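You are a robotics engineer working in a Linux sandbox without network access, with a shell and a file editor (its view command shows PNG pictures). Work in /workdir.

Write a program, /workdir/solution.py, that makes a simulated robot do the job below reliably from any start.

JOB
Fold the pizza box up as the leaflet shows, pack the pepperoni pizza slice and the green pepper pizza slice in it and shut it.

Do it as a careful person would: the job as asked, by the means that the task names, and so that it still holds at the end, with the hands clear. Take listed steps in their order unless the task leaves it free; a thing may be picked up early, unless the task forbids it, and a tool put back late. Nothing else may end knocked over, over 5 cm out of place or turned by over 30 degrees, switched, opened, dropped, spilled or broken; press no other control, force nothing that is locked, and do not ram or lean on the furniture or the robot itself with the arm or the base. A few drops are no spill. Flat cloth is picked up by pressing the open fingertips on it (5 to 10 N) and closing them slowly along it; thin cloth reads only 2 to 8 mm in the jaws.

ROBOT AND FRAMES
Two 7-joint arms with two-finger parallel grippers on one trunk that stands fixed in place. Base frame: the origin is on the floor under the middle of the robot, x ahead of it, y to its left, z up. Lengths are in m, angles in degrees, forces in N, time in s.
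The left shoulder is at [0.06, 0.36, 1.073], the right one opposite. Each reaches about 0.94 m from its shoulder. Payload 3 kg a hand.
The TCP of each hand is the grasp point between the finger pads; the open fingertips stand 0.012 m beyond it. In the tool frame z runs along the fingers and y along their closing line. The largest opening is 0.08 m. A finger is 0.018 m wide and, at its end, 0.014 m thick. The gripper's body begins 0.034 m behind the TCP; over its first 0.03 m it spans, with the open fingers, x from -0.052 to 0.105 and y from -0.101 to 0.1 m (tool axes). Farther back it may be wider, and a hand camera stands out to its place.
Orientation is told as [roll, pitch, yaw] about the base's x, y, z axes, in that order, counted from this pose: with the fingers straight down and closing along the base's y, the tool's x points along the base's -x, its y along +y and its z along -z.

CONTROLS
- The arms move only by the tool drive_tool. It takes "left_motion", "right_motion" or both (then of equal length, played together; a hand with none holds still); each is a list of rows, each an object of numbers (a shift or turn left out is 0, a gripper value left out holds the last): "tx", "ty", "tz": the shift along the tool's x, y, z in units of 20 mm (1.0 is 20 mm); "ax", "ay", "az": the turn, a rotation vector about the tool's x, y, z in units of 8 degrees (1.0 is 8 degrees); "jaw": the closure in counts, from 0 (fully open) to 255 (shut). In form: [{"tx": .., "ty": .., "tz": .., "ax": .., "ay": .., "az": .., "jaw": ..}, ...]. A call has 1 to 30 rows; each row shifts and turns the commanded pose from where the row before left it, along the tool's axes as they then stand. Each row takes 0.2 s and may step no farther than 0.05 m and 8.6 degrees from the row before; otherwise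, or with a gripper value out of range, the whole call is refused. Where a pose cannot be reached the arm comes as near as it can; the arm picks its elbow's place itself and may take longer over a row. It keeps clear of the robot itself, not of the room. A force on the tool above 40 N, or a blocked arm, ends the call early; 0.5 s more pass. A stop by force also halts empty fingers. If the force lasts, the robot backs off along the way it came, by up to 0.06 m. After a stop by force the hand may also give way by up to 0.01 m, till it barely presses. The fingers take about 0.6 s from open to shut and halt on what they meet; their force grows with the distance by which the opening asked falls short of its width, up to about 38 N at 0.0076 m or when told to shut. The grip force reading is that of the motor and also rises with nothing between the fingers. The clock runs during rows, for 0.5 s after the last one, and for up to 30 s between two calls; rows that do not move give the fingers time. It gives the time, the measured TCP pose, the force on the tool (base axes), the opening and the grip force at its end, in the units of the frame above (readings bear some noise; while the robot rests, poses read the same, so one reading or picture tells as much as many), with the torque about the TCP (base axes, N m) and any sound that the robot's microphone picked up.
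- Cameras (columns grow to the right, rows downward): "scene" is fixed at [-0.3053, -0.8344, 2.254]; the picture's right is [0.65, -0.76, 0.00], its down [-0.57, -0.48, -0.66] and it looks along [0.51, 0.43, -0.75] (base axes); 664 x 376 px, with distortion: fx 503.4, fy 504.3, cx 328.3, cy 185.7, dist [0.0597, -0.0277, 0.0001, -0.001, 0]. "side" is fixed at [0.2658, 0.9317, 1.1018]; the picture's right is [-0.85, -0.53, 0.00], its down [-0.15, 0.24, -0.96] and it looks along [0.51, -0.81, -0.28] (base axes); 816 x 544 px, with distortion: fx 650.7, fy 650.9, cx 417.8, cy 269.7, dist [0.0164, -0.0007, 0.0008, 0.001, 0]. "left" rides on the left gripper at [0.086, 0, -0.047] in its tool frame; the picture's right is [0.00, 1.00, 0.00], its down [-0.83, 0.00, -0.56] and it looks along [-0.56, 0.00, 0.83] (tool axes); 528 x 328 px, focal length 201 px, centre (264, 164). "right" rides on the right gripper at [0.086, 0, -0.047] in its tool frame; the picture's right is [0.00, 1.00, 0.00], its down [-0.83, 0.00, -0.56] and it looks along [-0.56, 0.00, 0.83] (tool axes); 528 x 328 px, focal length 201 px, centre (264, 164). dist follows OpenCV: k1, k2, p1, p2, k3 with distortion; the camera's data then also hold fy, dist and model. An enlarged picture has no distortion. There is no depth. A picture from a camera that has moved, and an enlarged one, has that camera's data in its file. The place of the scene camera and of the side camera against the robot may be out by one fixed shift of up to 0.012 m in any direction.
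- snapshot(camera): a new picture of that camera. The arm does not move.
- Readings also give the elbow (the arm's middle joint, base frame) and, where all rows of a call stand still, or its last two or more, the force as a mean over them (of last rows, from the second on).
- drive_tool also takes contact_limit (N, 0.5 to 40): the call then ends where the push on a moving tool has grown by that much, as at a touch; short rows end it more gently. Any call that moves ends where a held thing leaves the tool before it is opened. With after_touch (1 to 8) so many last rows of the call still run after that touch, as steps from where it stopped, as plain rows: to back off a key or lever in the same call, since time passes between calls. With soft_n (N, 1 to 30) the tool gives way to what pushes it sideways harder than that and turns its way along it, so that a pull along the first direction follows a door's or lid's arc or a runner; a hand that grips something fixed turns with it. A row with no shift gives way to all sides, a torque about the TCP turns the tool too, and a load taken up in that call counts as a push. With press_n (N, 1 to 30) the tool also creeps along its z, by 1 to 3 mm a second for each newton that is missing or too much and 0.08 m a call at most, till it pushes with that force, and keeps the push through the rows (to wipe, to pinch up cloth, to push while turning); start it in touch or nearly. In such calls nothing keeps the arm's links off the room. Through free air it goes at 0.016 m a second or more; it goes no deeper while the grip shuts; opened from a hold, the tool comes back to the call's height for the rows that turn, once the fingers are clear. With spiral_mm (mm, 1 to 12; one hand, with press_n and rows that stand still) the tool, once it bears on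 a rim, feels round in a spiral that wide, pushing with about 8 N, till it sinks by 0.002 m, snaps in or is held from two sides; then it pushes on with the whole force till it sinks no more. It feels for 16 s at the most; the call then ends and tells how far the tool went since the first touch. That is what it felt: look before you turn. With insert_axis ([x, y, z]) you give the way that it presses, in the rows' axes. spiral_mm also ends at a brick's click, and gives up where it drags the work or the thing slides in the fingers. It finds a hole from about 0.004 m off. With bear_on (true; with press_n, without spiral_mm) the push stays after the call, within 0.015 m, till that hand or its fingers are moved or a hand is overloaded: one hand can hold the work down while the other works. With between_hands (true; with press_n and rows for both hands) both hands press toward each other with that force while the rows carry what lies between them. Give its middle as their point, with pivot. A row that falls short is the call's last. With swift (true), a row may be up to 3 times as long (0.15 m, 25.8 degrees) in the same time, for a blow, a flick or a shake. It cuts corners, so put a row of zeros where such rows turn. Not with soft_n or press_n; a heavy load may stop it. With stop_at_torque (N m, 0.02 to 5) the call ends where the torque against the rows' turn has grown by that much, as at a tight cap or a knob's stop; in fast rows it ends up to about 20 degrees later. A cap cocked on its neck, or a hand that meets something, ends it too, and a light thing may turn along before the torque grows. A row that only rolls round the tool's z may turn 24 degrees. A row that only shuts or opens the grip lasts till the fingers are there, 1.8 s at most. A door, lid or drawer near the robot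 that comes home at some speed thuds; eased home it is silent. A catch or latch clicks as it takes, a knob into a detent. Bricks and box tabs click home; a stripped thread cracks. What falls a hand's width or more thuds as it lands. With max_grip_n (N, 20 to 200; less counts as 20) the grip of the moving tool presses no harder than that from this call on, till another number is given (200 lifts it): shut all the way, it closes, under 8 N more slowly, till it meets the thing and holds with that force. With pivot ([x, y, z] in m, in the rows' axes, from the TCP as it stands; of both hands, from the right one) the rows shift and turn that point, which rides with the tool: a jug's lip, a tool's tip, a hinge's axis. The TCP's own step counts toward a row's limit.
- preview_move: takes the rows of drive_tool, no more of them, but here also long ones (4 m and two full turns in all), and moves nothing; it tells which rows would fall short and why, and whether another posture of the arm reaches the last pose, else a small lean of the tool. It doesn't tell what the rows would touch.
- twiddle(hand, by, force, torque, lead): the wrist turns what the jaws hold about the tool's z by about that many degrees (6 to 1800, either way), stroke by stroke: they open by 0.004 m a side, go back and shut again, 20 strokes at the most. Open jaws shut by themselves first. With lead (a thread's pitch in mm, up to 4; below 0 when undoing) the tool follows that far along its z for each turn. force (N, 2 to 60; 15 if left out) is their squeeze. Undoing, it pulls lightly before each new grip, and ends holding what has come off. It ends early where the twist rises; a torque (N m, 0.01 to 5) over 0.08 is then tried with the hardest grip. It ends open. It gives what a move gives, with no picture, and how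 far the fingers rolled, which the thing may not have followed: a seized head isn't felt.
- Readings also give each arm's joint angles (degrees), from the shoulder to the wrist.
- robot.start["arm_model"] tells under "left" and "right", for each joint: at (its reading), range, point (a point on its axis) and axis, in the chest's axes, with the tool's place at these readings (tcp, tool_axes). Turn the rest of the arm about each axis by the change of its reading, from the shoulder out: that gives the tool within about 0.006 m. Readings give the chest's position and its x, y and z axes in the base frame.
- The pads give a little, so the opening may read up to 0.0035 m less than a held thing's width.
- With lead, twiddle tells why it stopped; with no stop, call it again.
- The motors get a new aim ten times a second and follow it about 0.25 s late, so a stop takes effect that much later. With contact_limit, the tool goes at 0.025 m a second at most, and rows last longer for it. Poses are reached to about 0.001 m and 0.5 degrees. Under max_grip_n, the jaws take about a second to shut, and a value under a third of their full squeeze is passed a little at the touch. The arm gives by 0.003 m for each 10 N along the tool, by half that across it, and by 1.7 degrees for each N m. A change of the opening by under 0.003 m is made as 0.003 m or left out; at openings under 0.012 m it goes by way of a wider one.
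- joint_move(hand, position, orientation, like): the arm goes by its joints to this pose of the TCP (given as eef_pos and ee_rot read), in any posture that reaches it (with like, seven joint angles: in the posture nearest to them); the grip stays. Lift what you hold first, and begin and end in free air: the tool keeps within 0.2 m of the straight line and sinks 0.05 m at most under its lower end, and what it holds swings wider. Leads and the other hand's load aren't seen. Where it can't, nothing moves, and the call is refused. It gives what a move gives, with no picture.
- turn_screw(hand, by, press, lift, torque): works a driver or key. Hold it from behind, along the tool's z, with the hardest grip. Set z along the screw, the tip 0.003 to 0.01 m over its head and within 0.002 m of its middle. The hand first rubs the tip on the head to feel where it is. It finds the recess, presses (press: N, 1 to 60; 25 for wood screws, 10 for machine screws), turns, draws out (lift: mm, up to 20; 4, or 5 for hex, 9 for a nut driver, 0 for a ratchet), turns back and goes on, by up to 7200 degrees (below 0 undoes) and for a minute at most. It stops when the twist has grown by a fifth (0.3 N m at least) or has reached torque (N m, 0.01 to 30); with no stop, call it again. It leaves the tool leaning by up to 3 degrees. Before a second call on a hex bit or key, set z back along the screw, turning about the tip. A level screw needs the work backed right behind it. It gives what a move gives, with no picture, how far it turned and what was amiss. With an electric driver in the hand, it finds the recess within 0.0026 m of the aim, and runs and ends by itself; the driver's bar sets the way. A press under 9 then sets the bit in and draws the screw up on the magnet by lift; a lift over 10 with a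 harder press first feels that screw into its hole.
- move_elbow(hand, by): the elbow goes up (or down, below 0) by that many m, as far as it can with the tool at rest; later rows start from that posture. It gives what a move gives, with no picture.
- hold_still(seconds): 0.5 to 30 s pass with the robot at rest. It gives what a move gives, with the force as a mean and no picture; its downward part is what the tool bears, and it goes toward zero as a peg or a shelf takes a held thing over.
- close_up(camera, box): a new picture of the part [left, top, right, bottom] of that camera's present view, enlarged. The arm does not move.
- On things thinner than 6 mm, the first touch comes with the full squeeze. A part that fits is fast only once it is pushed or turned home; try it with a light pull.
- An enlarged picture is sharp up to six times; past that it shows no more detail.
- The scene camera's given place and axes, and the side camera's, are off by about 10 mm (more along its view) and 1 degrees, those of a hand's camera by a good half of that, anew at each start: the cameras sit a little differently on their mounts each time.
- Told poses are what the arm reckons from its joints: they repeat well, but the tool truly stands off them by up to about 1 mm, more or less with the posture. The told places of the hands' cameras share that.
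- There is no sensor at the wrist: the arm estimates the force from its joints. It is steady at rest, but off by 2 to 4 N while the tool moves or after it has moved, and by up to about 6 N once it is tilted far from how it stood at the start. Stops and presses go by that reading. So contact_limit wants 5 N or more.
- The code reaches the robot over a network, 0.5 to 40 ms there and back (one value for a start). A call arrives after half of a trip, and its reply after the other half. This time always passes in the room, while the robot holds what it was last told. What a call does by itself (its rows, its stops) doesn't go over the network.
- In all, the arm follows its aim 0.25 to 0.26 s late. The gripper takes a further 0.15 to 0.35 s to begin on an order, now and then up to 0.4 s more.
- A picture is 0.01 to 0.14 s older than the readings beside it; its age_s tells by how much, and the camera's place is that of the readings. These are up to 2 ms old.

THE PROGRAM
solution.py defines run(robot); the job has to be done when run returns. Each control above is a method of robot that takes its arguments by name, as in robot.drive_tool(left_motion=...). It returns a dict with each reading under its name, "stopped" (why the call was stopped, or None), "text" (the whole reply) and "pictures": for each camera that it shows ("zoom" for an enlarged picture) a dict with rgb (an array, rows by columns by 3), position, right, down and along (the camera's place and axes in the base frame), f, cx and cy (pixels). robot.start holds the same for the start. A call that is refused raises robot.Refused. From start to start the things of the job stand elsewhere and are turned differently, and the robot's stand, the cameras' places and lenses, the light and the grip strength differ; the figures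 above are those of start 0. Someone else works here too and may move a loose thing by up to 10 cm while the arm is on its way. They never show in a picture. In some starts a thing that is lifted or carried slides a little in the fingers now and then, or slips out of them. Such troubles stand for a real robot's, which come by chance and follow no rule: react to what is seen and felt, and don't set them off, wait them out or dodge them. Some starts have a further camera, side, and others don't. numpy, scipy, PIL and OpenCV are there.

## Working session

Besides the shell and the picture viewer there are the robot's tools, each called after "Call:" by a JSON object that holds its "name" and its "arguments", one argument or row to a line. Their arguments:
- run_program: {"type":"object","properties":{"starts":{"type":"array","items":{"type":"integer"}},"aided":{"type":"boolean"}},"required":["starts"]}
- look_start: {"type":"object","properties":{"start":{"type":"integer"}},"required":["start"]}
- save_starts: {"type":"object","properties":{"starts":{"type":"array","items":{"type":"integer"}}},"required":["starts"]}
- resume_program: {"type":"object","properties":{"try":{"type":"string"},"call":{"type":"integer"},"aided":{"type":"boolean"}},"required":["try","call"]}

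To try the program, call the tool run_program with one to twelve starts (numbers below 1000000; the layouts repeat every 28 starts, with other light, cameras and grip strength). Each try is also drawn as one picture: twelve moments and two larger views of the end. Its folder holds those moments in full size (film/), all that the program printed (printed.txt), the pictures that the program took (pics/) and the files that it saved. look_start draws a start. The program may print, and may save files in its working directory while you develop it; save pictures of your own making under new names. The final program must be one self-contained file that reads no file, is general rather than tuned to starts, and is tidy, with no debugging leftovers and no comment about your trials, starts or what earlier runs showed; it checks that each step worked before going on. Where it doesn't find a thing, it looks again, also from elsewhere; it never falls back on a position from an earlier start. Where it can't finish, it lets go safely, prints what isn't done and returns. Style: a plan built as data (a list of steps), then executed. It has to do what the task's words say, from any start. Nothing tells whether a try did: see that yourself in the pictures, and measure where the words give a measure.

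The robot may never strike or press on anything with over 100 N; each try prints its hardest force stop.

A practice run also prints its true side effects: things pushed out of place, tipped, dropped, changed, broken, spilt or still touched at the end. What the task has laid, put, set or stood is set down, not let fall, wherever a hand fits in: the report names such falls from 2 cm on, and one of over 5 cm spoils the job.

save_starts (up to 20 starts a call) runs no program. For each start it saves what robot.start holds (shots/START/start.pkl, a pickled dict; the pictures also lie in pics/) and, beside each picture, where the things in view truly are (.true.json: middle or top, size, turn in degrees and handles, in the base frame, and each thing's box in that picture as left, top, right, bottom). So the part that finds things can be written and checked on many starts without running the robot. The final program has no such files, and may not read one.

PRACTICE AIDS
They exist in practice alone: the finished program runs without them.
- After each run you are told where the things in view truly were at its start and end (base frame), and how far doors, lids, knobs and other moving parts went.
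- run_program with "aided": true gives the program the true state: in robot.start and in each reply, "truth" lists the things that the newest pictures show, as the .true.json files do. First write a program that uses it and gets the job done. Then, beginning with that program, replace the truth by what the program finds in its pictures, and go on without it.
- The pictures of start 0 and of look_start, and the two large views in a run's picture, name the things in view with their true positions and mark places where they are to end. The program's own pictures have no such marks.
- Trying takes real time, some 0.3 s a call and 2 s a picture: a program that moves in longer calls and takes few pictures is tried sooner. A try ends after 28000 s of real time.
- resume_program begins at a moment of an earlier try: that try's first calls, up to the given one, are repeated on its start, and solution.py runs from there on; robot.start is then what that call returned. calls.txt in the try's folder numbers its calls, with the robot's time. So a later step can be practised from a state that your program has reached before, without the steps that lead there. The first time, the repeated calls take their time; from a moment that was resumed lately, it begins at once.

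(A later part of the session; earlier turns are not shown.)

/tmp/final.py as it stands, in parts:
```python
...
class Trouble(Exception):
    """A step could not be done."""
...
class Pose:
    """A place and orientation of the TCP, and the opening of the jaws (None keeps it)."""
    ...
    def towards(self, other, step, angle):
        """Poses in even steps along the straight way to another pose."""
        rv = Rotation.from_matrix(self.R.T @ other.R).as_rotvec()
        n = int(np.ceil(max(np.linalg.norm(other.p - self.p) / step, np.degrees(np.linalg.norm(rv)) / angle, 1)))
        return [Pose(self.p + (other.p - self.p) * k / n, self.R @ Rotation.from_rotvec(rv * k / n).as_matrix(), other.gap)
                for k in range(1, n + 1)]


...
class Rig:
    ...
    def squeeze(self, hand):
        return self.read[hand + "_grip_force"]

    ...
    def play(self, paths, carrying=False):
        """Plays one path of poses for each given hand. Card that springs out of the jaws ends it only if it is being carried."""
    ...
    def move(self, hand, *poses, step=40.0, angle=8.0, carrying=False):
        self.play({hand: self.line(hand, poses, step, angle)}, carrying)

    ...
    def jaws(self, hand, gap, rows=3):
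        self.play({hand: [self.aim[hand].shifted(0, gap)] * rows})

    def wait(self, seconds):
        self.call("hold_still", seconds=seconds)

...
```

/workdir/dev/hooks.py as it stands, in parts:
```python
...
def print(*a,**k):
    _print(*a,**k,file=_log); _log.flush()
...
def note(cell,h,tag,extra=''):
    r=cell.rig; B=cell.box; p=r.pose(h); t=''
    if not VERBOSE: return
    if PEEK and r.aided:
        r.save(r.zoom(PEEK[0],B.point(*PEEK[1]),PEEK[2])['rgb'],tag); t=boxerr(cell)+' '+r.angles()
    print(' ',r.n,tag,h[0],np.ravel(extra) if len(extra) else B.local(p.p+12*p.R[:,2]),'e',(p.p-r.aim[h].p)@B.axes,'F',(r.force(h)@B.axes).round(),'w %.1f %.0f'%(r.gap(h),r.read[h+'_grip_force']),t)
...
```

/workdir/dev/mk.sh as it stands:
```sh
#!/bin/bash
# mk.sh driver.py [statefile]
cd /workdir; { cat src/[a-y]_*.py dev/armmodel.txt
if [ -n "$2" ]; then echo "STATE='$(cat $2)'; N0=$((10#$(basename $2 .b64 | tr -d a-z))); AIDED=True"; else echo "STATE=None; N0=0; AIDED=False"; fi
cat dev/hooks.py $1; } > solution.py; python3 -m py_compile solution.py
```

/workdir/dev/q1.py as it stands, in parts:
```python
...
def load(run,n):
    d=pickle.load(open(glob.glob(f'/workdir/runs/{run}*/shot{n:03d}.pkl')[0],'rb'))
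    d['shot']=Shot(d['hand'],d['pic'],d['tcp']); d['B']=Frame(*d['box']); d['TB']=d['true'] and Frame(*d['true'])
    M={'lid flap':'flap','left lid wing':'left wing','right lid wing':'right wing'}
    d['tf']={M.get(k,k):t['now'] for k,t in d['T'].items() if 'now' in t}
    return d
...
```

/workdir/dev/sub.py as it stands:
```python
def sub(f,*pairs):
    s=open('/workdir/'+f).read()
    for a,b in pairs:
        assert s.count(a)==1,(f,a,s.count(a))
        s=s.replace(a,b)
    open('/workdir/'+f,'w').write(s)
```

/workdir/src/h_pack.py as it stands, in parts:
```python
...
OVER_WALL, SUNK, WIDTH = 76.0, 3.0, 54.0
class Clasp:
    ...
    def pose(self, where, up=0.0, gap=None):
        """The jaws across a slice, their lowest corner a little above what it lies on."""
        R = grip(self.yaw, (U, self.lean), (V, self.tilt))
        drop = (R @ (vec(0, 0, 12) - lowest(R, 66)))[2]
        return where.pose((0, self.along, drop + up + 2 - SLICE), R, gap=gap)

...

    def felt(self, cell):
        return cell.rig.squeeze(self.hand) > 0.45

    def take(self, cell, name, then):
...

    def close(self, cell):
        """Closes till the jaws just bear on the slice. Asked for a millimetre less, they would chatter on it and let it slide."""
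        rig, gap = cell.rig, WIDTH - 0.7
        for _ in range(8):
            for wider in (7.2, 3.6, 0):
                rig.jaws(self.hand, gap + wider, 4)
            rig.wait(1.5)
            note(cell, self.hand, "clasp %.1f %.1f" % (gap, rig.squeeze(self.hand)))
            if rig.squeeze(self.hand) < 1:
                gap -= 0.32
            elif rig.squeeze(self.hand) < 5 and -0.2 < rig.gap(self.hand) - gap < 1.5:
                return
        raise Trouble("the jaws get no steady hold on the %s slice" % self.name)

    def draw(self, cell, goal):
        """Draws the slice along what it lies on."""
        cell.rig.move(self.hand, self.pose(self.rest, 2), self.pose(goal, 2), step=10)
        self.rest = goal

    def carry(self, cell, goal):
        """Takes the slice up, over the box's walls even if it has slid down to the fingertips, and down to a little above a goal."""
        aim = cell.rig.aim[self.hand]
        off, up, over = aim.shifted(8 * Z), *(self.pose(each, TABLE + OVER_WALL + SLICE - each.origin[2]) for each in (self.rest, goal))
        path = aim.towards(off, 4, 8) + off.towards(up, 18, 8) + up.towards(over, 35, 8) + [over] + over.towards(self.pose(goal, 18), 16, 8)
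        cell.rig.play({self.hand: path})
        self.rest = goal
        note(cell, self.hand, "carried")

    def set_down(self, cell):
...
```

```bash
cd /workdir; cat src/b_box.py; cat dev/x91.py dev/full.py dev/sum.sh; grep -l "held thing" runs/10[0-3]*/printed.txt runs/10[0-3]*/log.txt 2>/dev/null | head -40
```

```text
TABLE, CARD, BOARD, SLICE = 740.0, 3.0, 12.0, 14.0

# The flat blank in the box's axes. Each panel: its parent, a point on its crease, the way it extends, its outline.
def mirrored(half):
    return half + [(-u, v) for u, v in reversed(half)]


PANELS = {
    "base": (None, (0, 0), None, mirrored([(91.5, -96.5), (91.5, 96.5)])),
    "front wall": ("base", (0, -96.5), -V, mirrored([(93, -96.5), (93, -144.5)])),
    "wall top": ("front wall", (0, -144.5), -V, mirrored([(89, -144.5), (89, -151.3)])),
    "inner wall": ("wall top", (0, -151.3), -V,
                   mirrored([(89, -151.3), (86, -198), (66, -198), (64, -200.8), (32, -200.8), (30, -198)])),
    "back wall": ("base", (0, 96.5), V, mirrored([(93, 96.5), (93, 144.7)])),
    "lid": ("back wall", (0, 144.7), V, mirrored([(87, 144.7), (87, 327.7)])),
    "flap": ("lid", (0, 327.7), V, mirrored([(82, 327.7), (70.3, 366.8)])),
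}
for SIGN, NAME in ((-1, "left"), (1, "right")):
    for PART, PARENT, CREASE, WAY, OUTLINE in (
            ("side", "base", (91.5, 0), SIGN * U, [(91.5, -93.2), (139.5, -93.2), (139.5, 93.2), (91.5, 93.2)]),
            ("front ear", NAME + " side", (115, -93.2), -V, [(95, -93.2), (137.5, -93.2), (137.5, -133.5), (127.8, -153.5), (95, -153.5)]),
            ("back ear", NAME + " side", (115, 93.2), V, [(95, 93.2), (137.5, 93.2), (137.5, 128.2), (127.6, 148.2), (95, 148.2)]),
            ("wing", "lid", (87, 240), SIGN * U, [(87, 148), (97, 153), (106, 160), (114, 170), (121, 182), (126.7, 195), (126.7, 304.7), (87, 320)])):
        PANELS[NAME + " " + PART] = (PARENT, (SIGN * CREASE[0], CREASE[1]), WAY, [(SIGN * u, v) for u, v in OUTLINE])


def panel(box, name, folds):
    """The axes that carry the flat blank's coordinates of a panel to where it stands with these folds."""
    parent, crease, way, _ = PANELS[name]
    if parent is None:
        return box
    return panel(box, parent, folds).turned(vec(*crease, 1.5), np.cross(way, Z), folds.get(name, 0.0))


def panels(box, folds):
    frames = {None: box}
    for name, (parent, crease, way, _) in PANELS.items():
        frames[name] = frames[parent].turned(vec(*crease, 1.5), vec(way[1], -way[0], 0), folds[name]) if folds.get(name) else frames[parent]
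    del frames[None]
    return frames
_begin=begin
def begin(cell,step):
    global VERBOSE
    VERBOSE='pack' in step.words
    _begin(cell,step)
    if 'swing' in step.words: raise Enough()
_jaws=Rig.jaws
def jaws(s,hand,gap,rows=3):
    _jaws(s,hand,gap,rows)
    if VERBOSE: print('   jaws',s.n,gap,'-> %.2f %.2f'%(s.gap(hand),s.squeeze(hand)))
Rig.jaws=jaws

#!/bin/bash
# sum.sh N : brief log of the last N runs
cd /workdir; for d in $(ls -d runs/* | tail -$1); do python3 - $d <<'P'
import sys,re
st='';out=[];errs=[];end='?';t=''
for l in open(sys.argv[1]+'/log.txt'):
    l=l.rstrip()
    if l.startswith('STATE'): st=l; continue
    if l.startswith(('MERIT','SLICE','SLIDE','CAL','FETCH')) or 'held thing' in l and l.startswith('STOP'): continue
    if l.startswith('PLACED') and max(map(float,l[8:-1].split()))<6: continue
    if l.startswith('LOOK'):
        e=re.search(r'err \[(.*?)\]',l); mv=float(re.search(r'moved ([\d.]+)',l).group(1)); g,w=map(int,re.search(r'\[ *(\d+) +(\d+)\] ',l[l.index('moved'):]).groups())
        e=[abs(float(x)) for x in e.group(1).split()] if e else [0,0,0]
        errs.append(max(e[:2]))
        if max(e[:2])<3.5 and e[2]<1 and mv<(25 if 'side' in st else 10) and w<0.1*g and g>40: continue
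    if l.startswith('SOUND') and 'click' in l: continue
    if l.startswith('The box is folded'): end='OK'; continue
    if l.startswith('TIMES'): t=l.split()[1]; continue
    out.append('   '+('['+' '.join(st.split()[1:2]+st.split()[-2:])+'] ' if st else '')+l[:150]); 
print('==',sys.argv[1][5:],end,t,'s; worst look %.1f'%max(errs or [0])); 
for o in out: print(o)
P
done
runs/101_start29/log.txt
runs/101_start30/log.txt
runs/101_start34/log.txt
runs/101_start35/log.txt
runs/101_start36/log.txt
runs/101_start41/log.txt
runs/101_start42/log.txt
runs/101_start43/log.txt
runs/101_start45/log.txt
runs/101_start61/log.txt
runs/101_start80/log.txt
```

```bash
cd /workdir; cp -r src /tmp/src_bak8; python3 - <<'EOF'
exec(open('/workdir/dev/sub.py').read())
s=open('src/h_pack.py').read()
a=s.index('    def close(self, cell):'); b=s.index('    def draw(self, cell, goal):')
s=s[:a]+'''    def close(self, cell):
        """Closes till the jaws just bear on the slice. Asked for a millimetre less, they would chatter on it and let it slide."""
        rig, aim = cell.rig, cell.rig.aim[self.hand]
        for less in (0.7, 0.7, 0.7, 0.7, 1.0, 1.0, 1.3, 2.0):
            rig.jaws(self.hand, WIDTH + 9, 3)
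            rig.jaws(self.hand, WIDTH - less, 4)
            rig.wait(1.0)
            rig.aim[self.hand] = Pose(aim.p, aim.R)
            note(cell, self.hand, "clasp %.1f %.1f" % (less, rig.squeeze(self.hand)))
            if self.felt(cell):
                return
        raise Trouble("the jaws get no hold on the %s slice" % self.name)

'''+s[b:]
open('src/h_pack.py','w').write(s)
sub('src/h_pack.py',('''    def felt(self, cell):
        return cell.rig.squeeze(self.hand) > 0.45
''','''    def felt(self, cell, doubts=2):
        """Whether the jaws bear on something. The force is so light that a low reading is taken again."""
        if cell.rig.squeeze(self.hand) < 0.45 and doubts:
            cell.rig.wait(0.5)
            return self.felt(cell, doubts - 1)
        return cell.rig.squeeze(self.hand) >= 0.45
'''),('''        path = aim.towards(off, 4, 8) + off.towards(up, 18, 8) + up.towards(over, 35, 8) + [over] + over.towards(self.pose(goal, 18), 16, 8)
        cell.rig.play({self.hand: path})
        self.rest = goal
        note(cell, self.hand, "carried")
''','''        cell.rig.play({self.hand: aim.towards(off, 4, 8) + off.towards(up, 18, 8) + up.towards(over, 35, 8)})
        note(cell, self.hand, "over %.1f" % cell.rig.squeeze(self.hand))
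        if not self.felt(cell):
            cell.hold = None
            raise Trouble("the %s slice has slipped from the jaws" % self.name)
        self.rest = goal
        cell.rig.move(self.hand, self.pose(goal, 18), step=16)
'''))
EOF
python3 - <<'EOF'
import pickle,glob,numpy as np
v=[]
for f in glob.glob('/workdir/shots/*/start.pkl'):
    d=pickle.load(open(f,'rb')); v+=[d['left_grip_force'],d['right_grip_force']]
print(len(v),np.unique(v,return_counts=True))
EOF
ls runs/101_start29/state*; cat dev/final.py
```

```text
56 (array([0. , 0.1, 0.2]), array([29, 23,  4]))
runs/101_start29/state008.b64
runs/101_start29/state019.b64
runs/101_start29/state091.b64
runs/101_start29/state093.b64
runs/101_start29/state162.b64
runs/101_start29/state173.b64
runs/101_start29/state201.b64
runs/101_start29/state247.b64
runs/101_start29/state297.b64
runs/101_start29/state315.b64
runs/101_start29/state338.b64
runs/101_start29/state378.b64
runs/101_start29/state404.b64
runs/101_start29/state429.b64
runs/101_start29/state452.b64
runs/101_start29/state472.b64
"""Builds solution.py from src without the development lines."""
import ast,glob,re,sys
src=''.join(open(f).read() for f in sorted(glob.glob('/workdir/src/[a-y]_*.py')))
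out=[l for l in src.split('\n') if not re.match(r'\s*(for hand in HANDS: )?(note|begin)\(',l) and not re.search(r'print\("[A-Z]{4,}"',l)]
text=open('/workdir/dev/head.txt').read()+'\n'.join(out)
ast.parse(text)
open(sys.argv[1] if len(sys.argv)>1 else '/workdir/solution.py','w').write(text)
print(len(text.split('\n')),'lines; longest',max(map(len,text.split('\n'))))
```

```bash
cd /workdir; cat > dev/full2.py <<'EOF'
_begin=begin
def begin(cell,step):
    global VERBOSE
    VERBOSE='pack' in step.words
    _begin(cell,step)
EOF
dev/mk.sh dev/full2.py
```

```text
(no output)
```

Call:
{"name": "run_program", "arguments": {
  "starts": [1018,2028,2029,2030,2031,2032,2033,2034],
  "aided": true
}}

```text
start 1018: the program ran to its end; ended at 1067 s after 519 calls; force stops 0; side effects: none; picture: runs/112_start1018/film.png
truly, at the start (base frame, m): pizza box middle [0.714, 0.094, 0.741], turned 1.0 degrees; pepperoni pizza slice middle [0.701, -0.192, 0.761], turned -93.0 degrees; pizza box inside top [0.714, 0.095, 0.743], turned 1.0 degrees; green pepper pizza slice middle [0.86, -0.208, 0.761], turned -98.0 degrees; pizza box left back ear middle [0.597, 0.213, 0.741], turned to 0.0 degrees (shut 90.0, open 0.0); pizza box left side middle [0.598, 0.093, 0.741], turned to 0.0 degrees (shut 90.0, open 0.0); pizza box back wall middle [0.713, 0.215, 0.741], turned to -0.0 degrees (shut 90.0, open 0.0); pizza box left lid wing middle [0.606, 0.332, 0.741], turned to 0.0 degrees (shut 90.0, open 0.0); pizza box lid middle [0.712, 0.33, 0.741], turned to 0.0 degrees (shut 90.0, open 0.0); pizza box left front ear middle [0.599, -0.03, 0.741], turned to -0.0 degrees (shut 90.0, open 0.0); pizza box front wall middle [0.715, -0.027, 0.741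], turned to -0.0 degrees (shut 90.0, open 0.0); pizza box right back ear middle [0.828, 0.215, 0.741], turned to 0.0 degrees (shut 90.0, open 0.0); pizza box right side middle [0.829, 0.095, 0.741], turned to 0.0 degrees (shut 90.0, open 0.0); pizza box wall top middle [0.715, -0.054, 0.741], turned to -0.0 degrees (shut 90.0, open 0.0); pizza box inner wall middle [0.715, -0.081, 0.741], turned to 0.0 degrees (shut 90.0, open 0.0); serving board middle [0.78, -0.2, 0.746], turned -96.0 degrees
truly, at the end (base frame, m): pizza box middle [0.634, 0.09, 0.741], turned 86.0 degrees; pepperoni pizza slice middle [0.59, 0.092, 0.752], turned -3.0 degrees; pizza box inside top [0.632, 0.09, 0.743], turned 86.0 degrees; green pepper pizza slice middle [0.666, 0.087, 0.752], turned -3.0 degrees
truly, parts that move: pizza box left back ear turns from 90 (shut) to 0 (open) degrees: 0 at the start, -9 to 142.7 on the way, 89.5 at the end; pizza box left side turns from 90 (shut) to 0 (open) degrees: 0 at the start, 0 to 138.9 on the way, 89.3 at the end; pizza box back wall turns from 90 (shut) to 0 (open) degrees: -0 at the start, -0.3 to 90.5 on the way, 88.2 at the end; pizza box left lid wing turns from 90 (shut) to 0 (open) degrees: 0 at the start, -0.4 to 99 on the way, 87.6 at the end; pizza box lid turns from 90 (shut) to 0 (open) degrees: 0 at the start, -1.9 to 89.5 on the way, 89.5 at the end; pizza box left front ear turns from 90 (shut) to 0 (open) degrees: -0 at the start, -9 to 147.5 on the way, 89.6 at the end; pizza box front wall turns from 90 (shut) to 0 (open) degrees: -0 at the start, -0.1 to 90.6 on the way, 89.5 at the end; pizza box right back ear turns from 90 (shut) to 0 (open) degrees: 0 at the start, -7.9 to 143.9 on the way, 89.5 at the end

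start 2028: the program ran to its end; ended at 1048 s after 513 calls; force stops 0; side effects: none; picture: runs/112_start2028/film.png
truly, at the start (base frame, m): pizza box middle [0.723, 0.166, 0.741], turned -1.0 degrees; pepperoni pizza slice middle [0.71, -0.189, 0.761], turned 144.0 degrees; pizza box inside top [0.723, 0.168, 0.743], turned -1.0 degrees; green pepper pizza slice middle [0.609, -0.314, 0.761], turned 139.0 degrees; serving board middle [0.659, -0.251, 0.746], turned 141.0 degrees; pizza box left side middle [0.607, 0.168, 0.741], turned to 0.0 degrees (shut 90.0, open 0.0); pizza box left back ear middle [0.609, 0.288, 0.741], turned to 0.0 degrees (shut 90.0, open 0.0); pizza box left front ear middle [0.605, 0.046, 0.741], turned to -0.0 degrees (shut 90.0, open 0.0); pizza box inner wall middle [0.72, -0.009, 0.741], turned to 0.0 degrees (shut 90.0, open 0.0); pizza box left lid wing middle [0.621, 0.408, 0.741], turned to 0.0 degrees (shut 90.0, open 0.0); pizza box wall top middle [0.72, 0.018, 0.741], turned to -0.0 degrees (shut 90.0, open 0.0); pizza box back wall middle [0.725, 0.287, 0.741], turned to -0.0 degrees (shut 90.0, open 0.0); pizza box front wall middle [0.721, 0.046, 0.741], turned to -0.0 degrees (shut 90.0, open 0.0)
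truly, at the end (base frame, m): pizza box middle [0.633, 0.09, 0.741], turned 85.0 degrees; pepperoni pizza slice middle [0.665, 0.084, 0.752], turned 176.0 degrees; pizza box inside top [0.631, 0.09, 0.743], turned 85.0 degrees; green pepper pizza slice middle [0.59, 0.092, 0.752], turned 175.0 degrees
truly, parts that move: pizza box left side turns from 90 (shut) to 0 (open) degrees: 0 at the start, 0 to 141.1 on the way, 89 at the end; pizza box left back ear turns from 90 (shut) to 0 (open) degrees: 0 at the start, -10.9 to 141.7 on the way, 89.5 at the end; pizza box left front ear turns from 90 (shut) to 0 (open) degrees: -0 at the start, -10.6 to 144.8 on the way, 89.6 at the end; pizza box inner wall turns from 90 (shut) to 0 (open) degrees: 0 at the start, 0 to 120.2 on the way, 99.4 at the end; pizza box left lid wing turns from 90 (shut) to 0 (open) degrees: 0 at the start, 0 to 98.4 on the way, 87.5 at the end; pizza box wall top turns from 90 (shut) to 0 (open) degrees: -0 at the start, -0 to 81.9 on the way, 79.6 at the end; pizza box back wall turns from 90 (shut) to 0 (open) degrees: -0 at the start, -0.5 to 90.5 on the way, 88.6 at the end; pizza box front wall turns from 90 (shut) to 0 (open) degrees: -0 at the start, -0.1 to 90.8 on the way, 89.5 at the end

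start 2029: the program ran to its end; ended at 1039 s after 512 calls; force stops 0; side effects: none; picture: runs/112_start2029/film.png
truly, at the start (base frame, m): pizza box middle [0.649, 0.226, 0.741], turned 24.0 degrees; pepperoni pizza slice middle [0.865, -0.125, 0.761], turned 123.0 degrees; pizza box inside top [0.648, 0.228, 0.743], turned 24.0 degrees; green pepper pizza slice middle [0.726, -0.204, 0.761], turned 118.0 degrees; pizza box left back ear middle [0.495, 0.289, 0.741], turned to 0.0 degrees (shut 90.0, open 0.0); pizza box back wall middle [0.6, 0.337, 0.741], turned to -0.0 degrees (shut 90.0, open 0.0); pizza box left lid wing middle [0.455, 0.402, 0.741], turned to 0.0 degrees (shut 90.0, open 0.0); pizza box lid middle [0.553, 0.442, 0.741], turned to 0.0 degrees (shut 90.0, open 0.0); pizza box left side middle [0.543, 0.179, 0.741], turned to 0.0 degrees (shut 90.0, open 0.0); pizza box right back ear middle [0.706, 0.383, 0.741], turned to 0.0 degrees (shut 90.0, open 0.0); pizza box right lid wing middle [0.648, 0.488, 0.741], turned to 0.0 degrees (shut 90.0, open 0.0); pizza box lid flap middle [0.508, 0.544, 0.741], turned to 0.0 degrees (shut 90.0, open 0.0); pizza box right side middle [0.755, 0.273, 0.741], turned to 0.0 degrees (shut 90.0, open 0.0); serving board middle [0.795, -0.165, 0.746], turned 120.0 degrees; pizza box left front ear middle [0.593, 0.068, 0.741], turned to -0.0 degrees (shut 90.0, open 0.0); pizza box front wall middle [0.698, 0.116, 0.741], turned to -0.0 degrees (shut 90.0, open 0.0)
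truly, at the end (base frame, m): pizza box middle [0.633, 0.091, 0.741], turned 86.0 degrees; pepperoni pizza slice middle [0.665, 0.087, 0.752], turned 176.0 degrees; pizza box inside top [0.631, 0.091, 0.743], turned 86.0 degrees; green pepper pizza slice middle [0.587, 0.093, 0.752], turned 176.0 degrees
truly, parts that move: pizza box left back ear turns from 90 (shut) to 0 (open) degrees: 0 at the start, -11.2 to 143.9 on the way, 89.5 at the end; pizza box back wall turns from 90 (shut) to 0 (open) degrees: -0 at the start, -0.4 to 90.5 on the way, 88.1 at the end; pizza box left lid wing turns from 90 (shut) to 0 (open) degrees: 0 at the start, 0 to 99.3 on the way, 87.7 at the end; pizza box lid turns from 90 (shut) to 0 (open) degrees: 0 at the start, -1.6 to 89.7 on the way, 89.7 at the end; pizza box left side turns from 90 (shut) to 0 (open) degrees: 0 at the start, 0 to 139.9 on the way, 89.6 at the end; pizza box right back ear turns from 90 (shut) to 0 (open) degrees: 0 at the start, -13.2 to 141.8 on the way, 89.5 at the end; pizza box right lid wing turns from 90 (shut) to 0 (open) degrees: 0 at the start, 0 to 99 on the way, 87.7 at the end; pizza box lid flap turns from 90 (shut) to 0 (open) degrees: 0 at the start, -0.5 to 112.6 on the way, 89.6 at the end

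start 2030: the program ran to its end; ended at 1048 s after 514 calls; force stops 0; side effects: none; picture: runs/112_start2030/film.png
truly, at the start (base frame, m): pizza box middle [0.616, 0.098, 0.741], turned 17.0 degrees; pepperoni pizza slice middle [0.901, -0.168, 0.761], turned 141.0 degrees; pizza box inside top [0.615, 0.1, 0.743], turned 17.0 degrees; green pepper pizza slice middle [0.793, -0.287, 0.761], turned 136.0 degrees; pizza box back wall middle [0.58, 0.213, 0.741], turned to -0.0 degrees (shut 90.0, open 0.0); pizza box left back ear middle [0.47, 0.178, 0.741], turned to 0.0 degrees (shut 90.0, open 0.0); pizza box left side middle [0.506, 0.063, 0.741], turned to 0.0 degrees (shut 90.0, open 0.0); pizza box lid middle [0.545, 0.324, 0.741], turned to 0.0 degrees (shut 90.0, open 0.0); pizza box right back ear middle [0.69, 0.248, 0.741], turned to 0.0 degrees (shut 90.0, open 0.0); pizza box left lid wing middle [0.443, 0.295, 0.741], turned to 0.0 degrees (shut 90.0, open 0.0); pizza box right side middle [0.726, 0.133, 0.741], turned to 0.0 degrees (shut 90.0, open 0.0); pizza box right lid wing middle [0.645, 0.358, 0.741], turned to 0.0 degrees (shut 90.0, open 0.0); pizza box front wall middle [0.652, -0.017, 0.741], turned to -0.0 degrees (shut 90.0, open 0.0); pizza box left front ear middle [0.543, -0.053, 0.741], turned to -0.0 degrees (shut 90.0, open 0.0); pizza box wall top middle [0.661, -0.043, 0.741], turned to -0.0 degrees (shut 90.0, open 0.0); pizza box lid flap middle [0.512, 0.429, 0.741], turned to 0.0 degrees (shut 90.0, open 0.0)
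truly, at the end (base frame, m): pizza box middle [0.63, 0.089, 0.741], turned 86.0 degrees; pepperoni pizza slice middle [0.663, 0.084, 0.752], turned 176.0 degrees; pizza box inside top [0.628, 0.089, 0.743], turned 86.0 degrees; green pepper pizza slice middle [0.583, 0.091, 0.752], turned 177.0 degrees
truly, parts that move: pizza box back wall turns from 90 (shut) to 0 (open) degrees: -0 at the start, -0.3 to 90.5 on the way, 88.6 at the end; pizza box left back ear turns from 90 (shut) to 0 (open) degrees: 0 at the start, -14.3 to 142.4 on the way, 89.5 at the end; pizza box left side turns from 90 (shut) to 0 (open) degrees: 0 at the start, 0 to 141.4 on the way, 89.6 at the end; pizza box lid turns from 90 (shut) to 0 (open) degrees: 0 at the start, -1.7 to 89 on the way, 89 at the end; pizza box right back ear turns from 90 (shut) to 0 (open) degrees: 0 at the start, -9.5 to 142 on the way, 89.5 at the end; pizza box left lid wing turns from 90 (shut) to 0 (open) degrees: 0 at the start, -0.1 to 99.1 on the way, 87.7 at the end; pizza box right side turns from 90 (shut) to 0 (open) degrees: 0 at the start, 0 to 139.1 on the way, 89.4 at the end; pizza box right lid wing turns from 90 (shut) to 0 (open) degrees: 0 at the start, -0.1 to 99.2 on the way, 87.6 at the end

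start 2031: the program ran to its end; ended at 1239 s after 608 calls; force stops 1, the hardest at 40 N; side effects: none; picture: runs/112_start2031/film.png
truly, at the start (base frame, m): pizza box middle [0.615, 0.069, 0.741], turned -13.0 degrees; pepperoni pizza slice middle [0.801, -0.428, 0.761], turned 32.0 degrees; pizza box inside top [0.616, 0.071, 0.743], turned -13.0 degrees; green pepper pizza slice middle [0.723, -0.288, 0.761], turned 27.0 degrees; pizza box inner wall middle [0.576, -0.101, 0.741], turned to 0.0 degrees (shut 90.0, open 0.0); serving board middle [0.762, -0.358, 0.746], turned 29.0 degrees; pizza box wall top middle [0.582, -0.075, 0.741], turned to -0.0 degrees (shut 90.0, open 0.0); pizza box left side middle [0.503, 0.095, 0.741], turned to 0.0 degrees (shut 90.0, open 0.0); pizza box left front ear middle [0.476, -0.024, 0.741], turned to -0.0 degrees (shut 90.0, open 0.0); pizza box front wall middle [0.589, -0.048, 0.741], turned to -0.0 degrees (shut 90.0, open 0.0); pizza box right front ear middle [0.701, -0.076, 0.741], turned to -0.0 degrees (shut 90.0, open 0.0); pizza box left back ear middle [0.53, 0.212, 0.741], turned to 0.0 degrees (shut 90.0, open 0.0); pizza box back wall middle [0.642, 0.187, 0.741], turned to -0.0 degrees (shut 90.0, open 0.0)
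truly, at the end (base frame, m): pizza box middle [0.631, 0.088, 0.741], turned 86.0 degrees; pepperoni pizza slice middle [0.665, 0.084, 0.752], turned -4.0 degrees; pizza box inside top [0.629, 0.088, 0.743], turned 86.0 degrees; green pepper pizza slice middle [0.587, 0.092, 0.752], turned -4.0 degrees
truly, parts that move: pizza box inner wall turns from 90 (shut) to 0 (open) degrees: 0 at the start, -1.6 to 110.6 on the way, 98.4 at the end; pizza box wall top turns from 90 (shut) to 0 (open) degrees: -0 at the start, -0 to 97.5 on the way, 80.7 at the end; pizza box left side turns from 90 (shut) to 0 (open) degrees: 0 at the start, 0 to 137.6 on the way, 89 at the end; pizza box left front ear turns from 90 (shut) to 0 (open) degrees: -0 at the start, -6.2 to 147 on the way, 89.6 at the end; pizza box front wall turns from 90 (shut) to 0 (open) degrees: -0 at the start, -0.1 to 90.8 on the way, 89.5 at the end; pizza box right front ear turns from 90 (shut) to 0 (open) degrees: -0 at the start, -18.4 to 144.5 on the way, 89.6 at the end; pizza box left back ear turns from 90 (shut) to 0 (open) degrees: 0 at the start, -6.2 to 145.7 on the way, 89.5 at the end; pizza box back wall turns from 90 (shut) to 0 (open) degrees: -0 at the start, -0.3 to 90.5 on the way, 88.5 at the end

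start 2032: the program ran to its end; ended at 1070 s after 512 calls; force stops 0; side effects: none; picture: runs/112_start2032/film.png
truly, at the start (base frame, m): pizza box middle [0.57, 0.302, 0.741], turned -8.0 degrees; pepperoni pizza slice middle [0.789, -0.085, 0.761], turned 75.0 degrees; pizza box inside top [0.571, 0.303, 0.743], turned -8.0 degrees; green pepper pizza slice middle [0.637, -0.034, 0.761], turned 70.0 degrees; pizza box left side middle [0.456, 0.317, 0.741], turned to 0.0 degrees (shut 90.0, open 0.0); pizza box back wall middle [0.587, 0.421, 0.741], turned to -0.0 degrees (shut 90.0, open 0.0); pizza box left back ear middle [0.473, 0.436, 0.741], turned to 0.0 degrees (shut 90.0, open 0.0); pizza box front wall middle [0.554, 0.182, 0.741], turned to -0.0 degrees (shut 90.0, open 0.0); pizza box left front ear middle [0.439, 0.196, 0.741], turned to -0.0 degrees (shut 90.0, open 0.0); pizza box right side middle [0.685, 0.286, 0.741], turned to 0.0 degrees (shut 90.0, open 0.0); pizza box right back ear middle [0.701, 0.405, 0.741], turned to 0.0 degrees (shut 90.0, open 0.0); pizza box wall top middle [0.55, 0.155, 0.741], turned to -0.0 degrees (shut 90.0, open 0.0); pizza box lid middle [0.603, 0.536, 0.741], turned to 0.0 degrees (shut 90.0, open 0.0); pizza box left lid wing middle [0.498, 0.553, 0.741], turned to 0.0 degrees (shut 90.0, open 0.0); pizza box inner wall middle [0.546, 0.128, 0.741], turned to 0.0 degrees (shut 90.0, open 0.0); pizza box right front ear middle [0.668, 0.164, 0.741], turned to -0.0 degrees (shut 90.0, open 0.0)
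truly, at the end (base frame, m): pizza box middle [0.552, 0.198, 0.741], turned 89.0 degrees; pepperoni pizza slice middle [0.585, 0.194, 0.752], turned 179.0 degrees; pizza box inside top [0.55, 0.198, 0.743], turned 89.0 degrees; green pepper pizza slice middle [0.505, 0.196, 0.752], turned 180.0 degrees; pizza box right back ear middle [0.459, 0.264, 0.766], turned to 89.4 degrees (shut 90.0, open 0.0); pizza box right lid wing middle [0.549, 0.286, 0.775], turned to 87.6 degrees (shut 90.0, open 0.0); pizza box right side middle [0.553, 0.29, 0.766], turned to 89.3 degrees (shut 90.0, open 0.0)
truly, parts that move: pizza box left side turns from 90 (shut) to 0 (open) degrees: 0 at the start, 0 to 140.5 on the way, 89.5 at the end; pizza box back wall turns from 90 (shut) to 0 (open) degrees: -0 at the start, -0.4 to 90.5 on the way, 87.2 at the end; pizza box left back ear turns from 90 (shut) to 0 (open) degrees: 0 at the start, -12.4 to 144.9 on the way, 89.4 at the end; pizza box front wall turns from 90 (shut) to 0 (open) degrees: -0 at the start, -0 to 90.6 on the way, 89.5 at the end; pizza box left front ear turns from 90 (shut) to 0 (open) degrees: -0 at the start, -12.4 to 144.5 on the way, 89.6 at the end; pizza box right side turns from 90 (shut) to 0 (open) degrees: 0 at the start, 0 to 140.5 on the way, 89.3 at the end; pizza box right back ear turns from 90 (shut) to 0 (open) degrees: 0 at the start, -12.5 to 142.9 on the way, 89.4 at the end; pizza box wall top turns from 90 (shut) to 0 (open) degrees: -0 at the start, -0 to 80.4 on the way, 77.7 at the end

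start 2033: the program ran to its end; ended at 1091 s after 536 calls; force stops 0; side effects: none; picture: runs/112_start2033/film.png
truly, at the start (base frame, m): pizza box middle [0.635, 0.232, 0.741], turned 22.0 degrees; pepperoni pizza slice middle [0.685, -0.181, 0.761], turned -30.0 degrees; pizza box inside top [0.634, 0.233, 0.743], turned 22.0 degrees; green pepper pizza slice middle [0.773, -0.047, 0.761], turned -35.0 degrees; pizza box left back ear middle [0.483, 0.301, 0.741], turned to 0.0 degrees (shut 90.0, open 0.0); pizza box left side middle [0.527, 0.189, 0.741], turned to 0.0 degrees (shut 90.0, open 0.0); pizza box left lid wing middle [0.448, 0.415, 0.741], turned to 0.0 degrees (shut 90.0, open 0.0); pizza box back wall middle [0.59, 0.344, 0.741], turned to -0.0 degrees (shut 90.0, open 0.0); pizza box lid middle [0.547, 0.451, 0.741], turned to 0.0 degrees (shut 90.0, open 0.0); serving board middle [0.729, -0.114, 0.746], turned -33.0 degrees; pizza box left front ear middle [0.573, 0.075, 0.741], turned to -0.0 degrees (shut 90.0, open 0.0); pizza box right back ear middle [0.698, 0.386, 0.741], turned to 0.0 degrees (shut 90.0, open 0.0); pizza box lid flap middle [0.506, 0.554, 0.741], turned to 0.0 degrees (shut 90.0, open 0.0); pizza box front wall middle [0.68, 0.12, 0.741], turned to -0.0 degrees (shut 90.0, open 0.0); pizza box right lid wing middle [0.644, 0.493, 0.741], turned to 0.0 degrees (shut 90.0, open 0.0); pizza box right side middle [0.742, 0.275, 0.741], turned to 0.0 degrees (shut 90.0, open 0.0)
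truly, at the end (base frame, m): pizza box middle [0.622, 0.099, 0.741], turned 86.0 degrees; pepperoni pizza slice middle [0.576, 0.102, 0.752], turned -4.0 degrees; pizza box inside top [0.62, 0.099, 0.743], turned 86.0 degrees; green pepper pizza slice middle [0.653, 0.094, 0.752], turned -4.0 degrees
truly, parts that move: pizza box left back ear turns from 90 (shut) to 0 (open) degrees: 0 at the start, -9.4 to 141.5 on the way, 89.5 at the end; pizza box left side turns from 90 (shut) to 0 (open) degrees: 0 at the start, 0 to 139.1 on the way, 89.6 at the end; pizza box left lid wing turns from 90 (shut) to 0 (open) degrees: 0 at the start, 0 to 99.3 on the way, 87.7 at the end; pizza box back wall turns from 90 (shut) to 0 (open) degrees: -0 at the start, -0.3 to 90.5 on the way, 88.6 at the end; pizza box lid turns from 90 (shut) to 0 (open) degrees: 0 at the start, -1.5 to 89.1 on the way, 89.1 at the end; pizza box left front ear turns from 90 (shut) to 0 (open) degrees: -0 at the start, -9.4 to 144.9 on the way, 89.6 at the end; pizza box right back ear turns from 90 (shut) to 0 (open) degrees: 0 at the start, -11.2 to 142.4 on the way, 89.5 at the end; pizza box lid flap turns from 90 (shut) to 0 (open) degrees: 0 at the start, 0 to 112.9 on the way, 90.3 at the end

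start 2034: the program ran to its end; ended at 1049 s after 506 calls; force stops 0; side effects: none; picture: runs/112_start2034/film.png
truly, at the start (base frame, m): pizza box middle [0.653, 0.084, 0.741], turned -8.0 degrees; pepperoni pizza slice middle [0.705, -0.428, 0.761], turned 20.0 degrees; pizza box inside top [0.653, 0.085, 0.743], turned -8.0 degrees; green pepper pizza slice middle [0.658, -0.275, 0.761], turned 15.0 degrees; pizza box left side middle [0.538, 0.1, 0.741], turned to 0.0 degrees (shut 90.0, open 0.0); pizza box left front ear middle [0.521, -0.021, 0.741], turned to -0.0 degrees (shut 90.0, open 0.0); pizza box left back ear middle [0.556, 0.219, 0.741], turned to 0.0 degrees (shut 90.0, open 0.0); pizza box front wall middle [0.635, -0.036, 0.741], turned to -0.0 degrees (shut 90.0, open 0.0); pizza box wall top middle [0.631, -0.063, 0.741], turned to -0.0 degrees (shut 90.0, open 0.0); pizza box back wall middle [0.67, 0.203, 0.741], turned to -0.0 degrees (shut 90.0, open 0.0); pizza box inner wall middle [0.628, -0.09, 0.741], turned to 0.0 degrees (shut 90.0, open 0.0); pizza box right side middle [0.767, 0.067, 0.741], turned to 0.0 degrees (shut 90.0, open 0.0); pizza box left lid wing middle [0.583, 0.336, 0.741], turned to 0.0 degrees (shut 90.0, open 0.0); pizza box right front ear middle [0.75, -0.054, 0.741], turned to -0.0 degrees (shut 90.0, open 0.0); pizza box right back ear middle [0.784, 0.186, 0.741], turned to 0.0 degrees (shut 90.0, open 0.0); pizza box lid middle [0.687, 0.317, 0.741], turned to 0.0 degrees (shut 90.0, open 0.0)
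truly, at the end (base frame, m): pizza box middle [0.656, 0.071, 0.741], turned 84.0 degrees; pepperoni pizza slice middle [0.689, 0.066, 0.752], turned -6.0 degrees; pizza box inside top [0.654, 0.071, 0.743], turned 84.0 degrees; green pepper pizza slice middle [0.612, 0.074, 0.752], turned -6.0 degrees
truly, parts that move: pizza box left side turns from 90 (shut) to 0 (open) degrees: 0 at the start, 0 to 138 on the way, 89.3 at the end; pizza box left front ear turns from 90 (shut) to 0 (open) degrees: -0 at the start, -7.2 to 145.7 on the way, 89.6 at the end; pizza box left back ear turns from 90 (shut) to 0 (open) degrees: 0 at the start, -7.2 to 144.6 on the way, 89.4 at the end; pizza box front wall turns from 90 (shut) to 0 (open) degrees: -0 at the start, -0.1 to 90.7 on the way, 89.5 at the end; pizza box wall top turns from 90 (shut) to 0 (open) degrees: -0 at the start, -0 to 88.3 on the way, 79.2 at the end; pizza box back wall turns from 90 (shut) to 0 (open) degrees: -0 at the start, -0.2 to 90.6 on the way, 87.6 at the end; pizza box inner wall turns from 90 (shut) to 0 (open) degrees: 0 at the start, 0 to 120.5 on the way, 99.8 at the end; pizza box right side turns from 90 (shut) to 0 (open) degrees: 0 at the start, 0 to 140.7 on the way, 89.5 at the end
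```

```bash
cd /workdir; for d in runs/112_*; do echo "== $d"; grep -v "^STATE\|^MERIT\|^LOOK\|^SLIDE\|^CAL\|click\|^SLICE" $d/log.txt | sed 's/ r \[.*\] w / w /' | cut -c1-140 | awk '!/held thing/ || p {print} /clasp/{p=1}' | head -40; done
```

```text
== runs/112_start1018
JOINT 20 left 7 [ 11.  32.   9. 104.  -7.  44. 115.]
JOINT 185 right 7 [  18.   55.   43.   74.  -38.   66. -205.]
JOINT 318 left 7 [ -55.   48.   42.   80.   15.  101. -206.]
JOINT 335 right 7 [ 71.  44. -46.  72.  31.  77. 116.]
  416 clasp 0.7 1.7 w 53.5 2 
  417 over 2.0 w 53.5 2 
  419 down w 53.9 3 
PLACED [1.4 0.5 1.1]
FETCH {'yaw': np.float64(-90.0), 'along': np.float64(-25.0), 'lean': np.float64(10.0), 'tilt': 0, 'name': None, 'rest': None} 40.08795852373
  439 clasp 0.7 0.7 w 53.2 1 
  440 down w 53.2 1 
  457 clasp 0.7 1.3 w 53.7 1 
  458 over 2.4 w 53.9 2 
  460 down w 53.9 3 
PLACED [0.4 0.4 0.4]
The box is folded, packed and shut.
TIMES 1232 76 {'joint_move': 185, 'njoint_move': 67, 'snapshot': 53, 'nsnapshot': 61, 'drive_tool': 727, 'ndrive_tool': 372, 'hold_still': 1
== runs/112_start2028
JOINT 327 left 7 [ -62.   47.   47.   85.   13.   99. -205.]
  429 clasp 0.7 1.5 w 53.5 2 
  430 over 0.5 w 53.5 0 
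  432 down w 54.0 3 
PLACED [0.5 0.9 0.3]
  452 clasp 0.7 2.1 w 54.0 2 
  453 over 2.4 w 54.0 2 
  455 down w 54.0 3 
PLACED [1.2 1.4 0.2]
The box is folded, packed and shut.
TIMES 1156 74 {'joint_move': 171, 'njoint_move': 69, 'snapshot': 53, 'nsnapshot': 59, 'drive_tool': 697, 'ndrive_tool': 367, 'hold_still': 1
== runs/112_start2029
JOINT 21 left 7 [ 38.  19. -26. 129.  15.  35. 115.]
JOINT 307 left 7 [ -67.   46.   52.   91.   11.   98. -205.]
JOINT 324 right 7 [ 81.  41. -53.  81.  33.  74. 116.]
  407 clasp 0.7 1.3 w 53.4 1 
  408 over 1.5 w 53.8 2 
  410 down w 54.0 3 
PLACED [0.5 0.  0.4]
FETCH {'yaw': np.float64(90.0), 'along': np.float64(25.0), 'lean': np.float64(-15.0), 'tilt': 0, 'name': None, 'rest': None} 29.424067513050
  430 clasp 0.7 0.6 w 53.2 1 
  431 down w 53.0 1 
  448 clasp 0.7 0.9 w 53.4 1 
  449 over 3.0 w 54.0 3 
  451 down w 54.0 3 
PLACED [0.6 1.6 1.1]
The box is folded, packed and shut.
TIMES 1187 76 {'joint_move': 179, 'njoint_move': 66, 'snapshot': 49, 'nsnapshot': 59, 'drive_tool': 692, 'ndrive_tool': 368, 'hold_still': 1
== runs/112_start2030
JOINT 20 left 7 [ 63.  24. -38. 126.  24.  38. 115.]
JOINT 304 left 7 [ -56.   44.   44.   89.   19.   94. -205.]
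  406 clasp 0.7 1.2 w 53.4 1 
  407 over 1.7 w 53.4 2 
  409 down w 53.6 2 
PLACED [0.1 0.5 0.1]
FETCH {'yaw': np.float64(-90.0), 'along': np.float64(45.0), 'lean': np.float64(-20.0), 'tilt': 6, 'name': None, 'rest': None} 28.07266147027
  429 clasp 0.7 0.1 w 52.8 0 
  434 clasp 0.7 0.1 w 53.1 0 
  436 down w 53.4 0 
  453 clasp 0.7 0.5 w 53.1 0 
  454 over 2.5 w 53.6 2 
  456 down w 53.9 3 
PLACED [1.  2.5 0.2]
The box is folded, packed and shut.
TIMES 1212 73 {'joint_move': 192, 'njoint_move': 70, 'snapshot': 51, 'nsnapshot': 59, 'drive_tool': 703, 'ndrive_tool': 362, 'hold_still': 1
== runs/112_start2031
STOP 84 drive_tool stopped in row 3 (left hand): the force on the tool passed i [(array([-1.,  1.,  4.]), 15.6)]
Could not fold up one side: stopped in row 3 (left hand): the force on the tool passed its limit at 40 N (the readings are from after the st
JOINT 421 left 7 [ -59.   43.   46.   91.   18.   94. -205.]
  523 clasp 0.7 1.6 w 53.7 2 
  524 over 2.5 w 54.0 2 
  526 down w 54.0 3 
PLACED [1.9 0.9 0.3]
  546 clasp 0.7 1.1 w 53.4 1 
  547 over 2.2 w 54.0 2 
  549 down w 54.0 4 
PLACED [1.  1.5 1.2]
The box is folded, packed and shut.
TIMES 1466 80 {'joint_move': 205, 'njoint_move': 76, 'snapshot': 51, 'nsnapshot': 61, 'drive_tool': 959, 'ndrive_tool': 454, 'hold_still': 1
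== runs/112_start2032
JOINT 327 left 7 [ -56.   50.   41.   76.   16.  102. -205.]
JOINT 344 right 7 [ 64.  54. -46.  53.  36.  84. 115.]
  425 clasp 0.7 1.2 w 53.6 1 
  426 over 1.6 w 53.6 2 
  428 down w 53.6 2 
PLACED [2.7 1.4 0.1]
  448 clasp 0.7 0.2 w 53.2 0 
  450 over 3.3 w 54.0 3 
  452 down w 53.6 3 
PLACED [1.6 0.6 0. ]
The box is folded, packed and shut.
TIMES 1192 78 {'joint_move': 180, 'njoint_move': 67, 'snapshot': 50, 'nsnapshot': 59, 'drive_tool': 709, 'ndrive_tool': 367, 'hold_still': 1
== runs/112_start2033
JOINT 20 left 7 [ 29.  16. -18. 132.   9.  33. 116.]
JOINT 324 right 7 [ 84.  64. -63.  70.  55.  76. 116.]
JOINT 346 left 7 [ -95.   24.   68.  119.   28.   84. -205.]
JOINT 363 right 7 [ 34.  44.  10.  72.  -8.  65. 114.]
  444 clasp 0.7 0.4 w 53.1 0 
  447 over 2.2 w 54.1 2 
  449 down w 54.1 2 
PLACED [0.7 0.1 0.3]
  469 clasp 0.7 0.2 w 53.1 0 
  474 clasp 0.7 0.5 w 53.3 0 
  475 over 1.9 w 54.1 2 
  477 down w 54.1 2 
PLACED [1.9 0.5 0.1]
JOINT 509 right 7 [ 27.  43.  23. 109. -78.  36. 114.]
The box is folded, packed and shut.
TIMES 1256 76 {'joint_move': 188, 'njoint_move': 68, 'snapshot': 52, 'nsnapshot': 61, 'drive_tool': 754, 'ndrive_tool': 384, 'hold_still': 1
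== runs/112_start2034
JOINT 185 right 7 [   6.   57.   53.   78.  -46.   68. -206.]
JOINT 317 left 7 [ -44.   44.   34.   81.   23.   97. -205.]
JOINT 334 right 7 [ 55.  36. -26.  83.  17.  65. 116.]
  415 clasp 0.7 0.2 w 53.0 0 
  417 over 2.7 w 53.4 3 
  419 down w 53.6 3 
PLACED [0.5 0.  1.2]
  439 clasp 0.7 0.1 w 54.3 0 
  444 clasp 0.7 0.5 w 53.3 0 
  445 over 2.0 w 53.8 2 
  447 down w 54.0 2 
PLACED [0.4 0.5 0.6]
The box is folded, packed and shut.
TIMES 1197 73 {'joint_move': 179, 'njoint_move': 65, 'snapshot': 51, 'nsnapshot': 59, 'drive_tool': 709, 'ndrive_tool': 360, 'hold_still': 1
```

```bash
cd /workdir; grep -H "Could not pack" runs/*/log.txt runs/*/printed.txt 2>/dev/null | cut -c1-190 | uniq | tail -40; echo; grep -H "Could not" runs/{09[5-9],1[01]*}_*/log.txt runs/10[23]*/printed.txt 2>/dev/null | cut -c1-170 | uniq | tail -50
```

```text
runs/070_start1/log.txt:Could not pack one slice: the box is not where it was.
runs/070_start1/log.txt:Could not pack one slice: the pepperoni slice is not to be seen.
runs/071_start21/log.txt:Could not pack one slice: the green pepper slice is not in the jaws.
runs/071_start21/log.txt:Could not pack one slice: the green pepper slice is not to be seen.
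runs/071_start3/log.txt:Could not pack one slice: the pepperoni slice is not in the jaws.
runs/071_start3/log.txt:Could not pack one slice: the pepperoni slice is not to be seen.
runs/080_start11/log.txt:Could not pack one slice: the green pepper slice has been moved.
runs/094_start4/log.txt:Could not pack the other slice: the green pepper slice does not lie in its place in the box.
runs/096_start39/log.txt:Could not pack the other slice: a pose was out of reach.
runs/097_start80/log.txt:Could not pack the other slice: stopped in row 17 (right hand): the force on the tool passed its limit at 47 N (the readings are from after the stop); the commanded 
runs/104_start1018/log.txt:Could not pack the other slice: the green pepper slice does not lie in its place in the box.
runs/103_start1018/printed.txt:Could not pack the other slice: the green pepper slice does not lie in its place in the box.
runs/103_start1018/printed.txt:Could not pack the other slice: stopped in row 22 (right hand): the force on the tool passed its limit at 40 N (the readings are from after the stop); the comm
runs/103_start1018/printed.txt:Could not pack the other slice: the box is not where it was.

runs/095_start1/log.txt:Could not fold up the other side: stopped in row 6 (left hand): the force on the tool passed its limit at 40 N (the readings are from after the st
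runs/095_start12/log.txt:Could not fold up one side: stopped in row 1 (left hand): the force on the tool passed its limit at 40 N (the readings are from after the stop); 
runs/095_start18/log.txt:Could not raise the back wall and the lid: stopped in row 26 (left hand): the held thing left the tool; the commanded pose is now the measured on
runs/095_start9/log.txt:Could not shut the lid with its flap inside: the box is not where it was.
runs/096_start28/log.txt:Could not fold up one side: stopped in row 4 (left hand): the force on the tool passed its limit at 40 N (the readings are from after the stop); 
runs/096_start28/log.txt:Could not bend the lid's left wing: a pose was out of reach.
runs/096_start37/log.txt:Could not bend the lid's left wing: a pose was out of reach.
runs/096_start39/log.txt:Could not pack the other slice: a pose was out of reach.
runs/096_start40/log.txt:Could not fold in the back ears: the box is not where it was.
runs/096_start44/log.txt:Could not bend the lid's left wing: a pose was out of reach.
runs/096_start52/log.txt:Could not bend the lid's left wing: a pose was out of reach.
runs/096_start53/log.txt:Could not fold up one side: stopped in row 1 (left hand): the force on the tool passed its limit at 40 N (the readings are from after the stop); 
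runs/096_start54/log.txt:Could not fold in the back ears: the box is not where it was.
runs/097_start61/log.txt:Could not fold up the other side: stopped in row 3 (left hand): the force on the tool passed its limit at 40 N (the readings are from after the s
runs/097_start63/log.txt:Could not fold up one side: the box is not where it was.
runs/097_start75/log.txt:Could not fold up one side: stopped in row 1 (left hand): the force on the tool passed its limit at 40 N (the readings are from after the stop); 
runs/097_start80/log.txt:Could not pack the other slice: stopped in row 17 (right hand): the force on the tool passed its limit at 47 N (the readings are from after the s
runs/101_start29/log.txt:Could not fold up one side: stopped in row 1 (left hand): the force on the tool passed its limit at 40 N (the readings are from after the stop); 
runs/101_start34/log.txt:Could not fold up the other side: stopped in row 3 (left hand): the force on the tool passed its limit at 40 N (the readings are from after the s
runs/104_start1018/log.txt:Could not fold up one side: stopped in row 2 (left hand): the force on the tool passed its limit at 40 N (the readings are from after the stop)
runs/104_start1018/log.txt:Could not pack the other slice: the green pepper slice does not lie in its place in the box.
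runs/112_start2031/log.txt:Could not fold up one side: stopped in row 3 (left hand): the force on the tool passed its limit at 40 N (the readings are from after the stop)
runs/112_start2031/log.txt:Could not roll the front wall over the ears and lock it: the tabs did not click home.
runs/103_start1012/printed.txt:Could not fold up one side: stopped in row 1 (left hand): the force on the tool passed its limit at 40 N (the readings are from after the s
runs/103_start1018/printed.txt:Could not pack the other slice: the green pepper slice does not lie in its place in the box.
runs/103_start1018/printed.txt:Could not pack the other slice: stopped in row 22 (right hand): the force on the tool passed its limit at 40 N (the readings are from after
runs/103_start1018/printed.txt:Could not pack the other slice: the box is not where it was.
runs/103_start1019/printed.txt:Could not fold up the other side: stopped in row 5 (left hand): the force on the tool passed its limit at 40 N (the readings are from after
```

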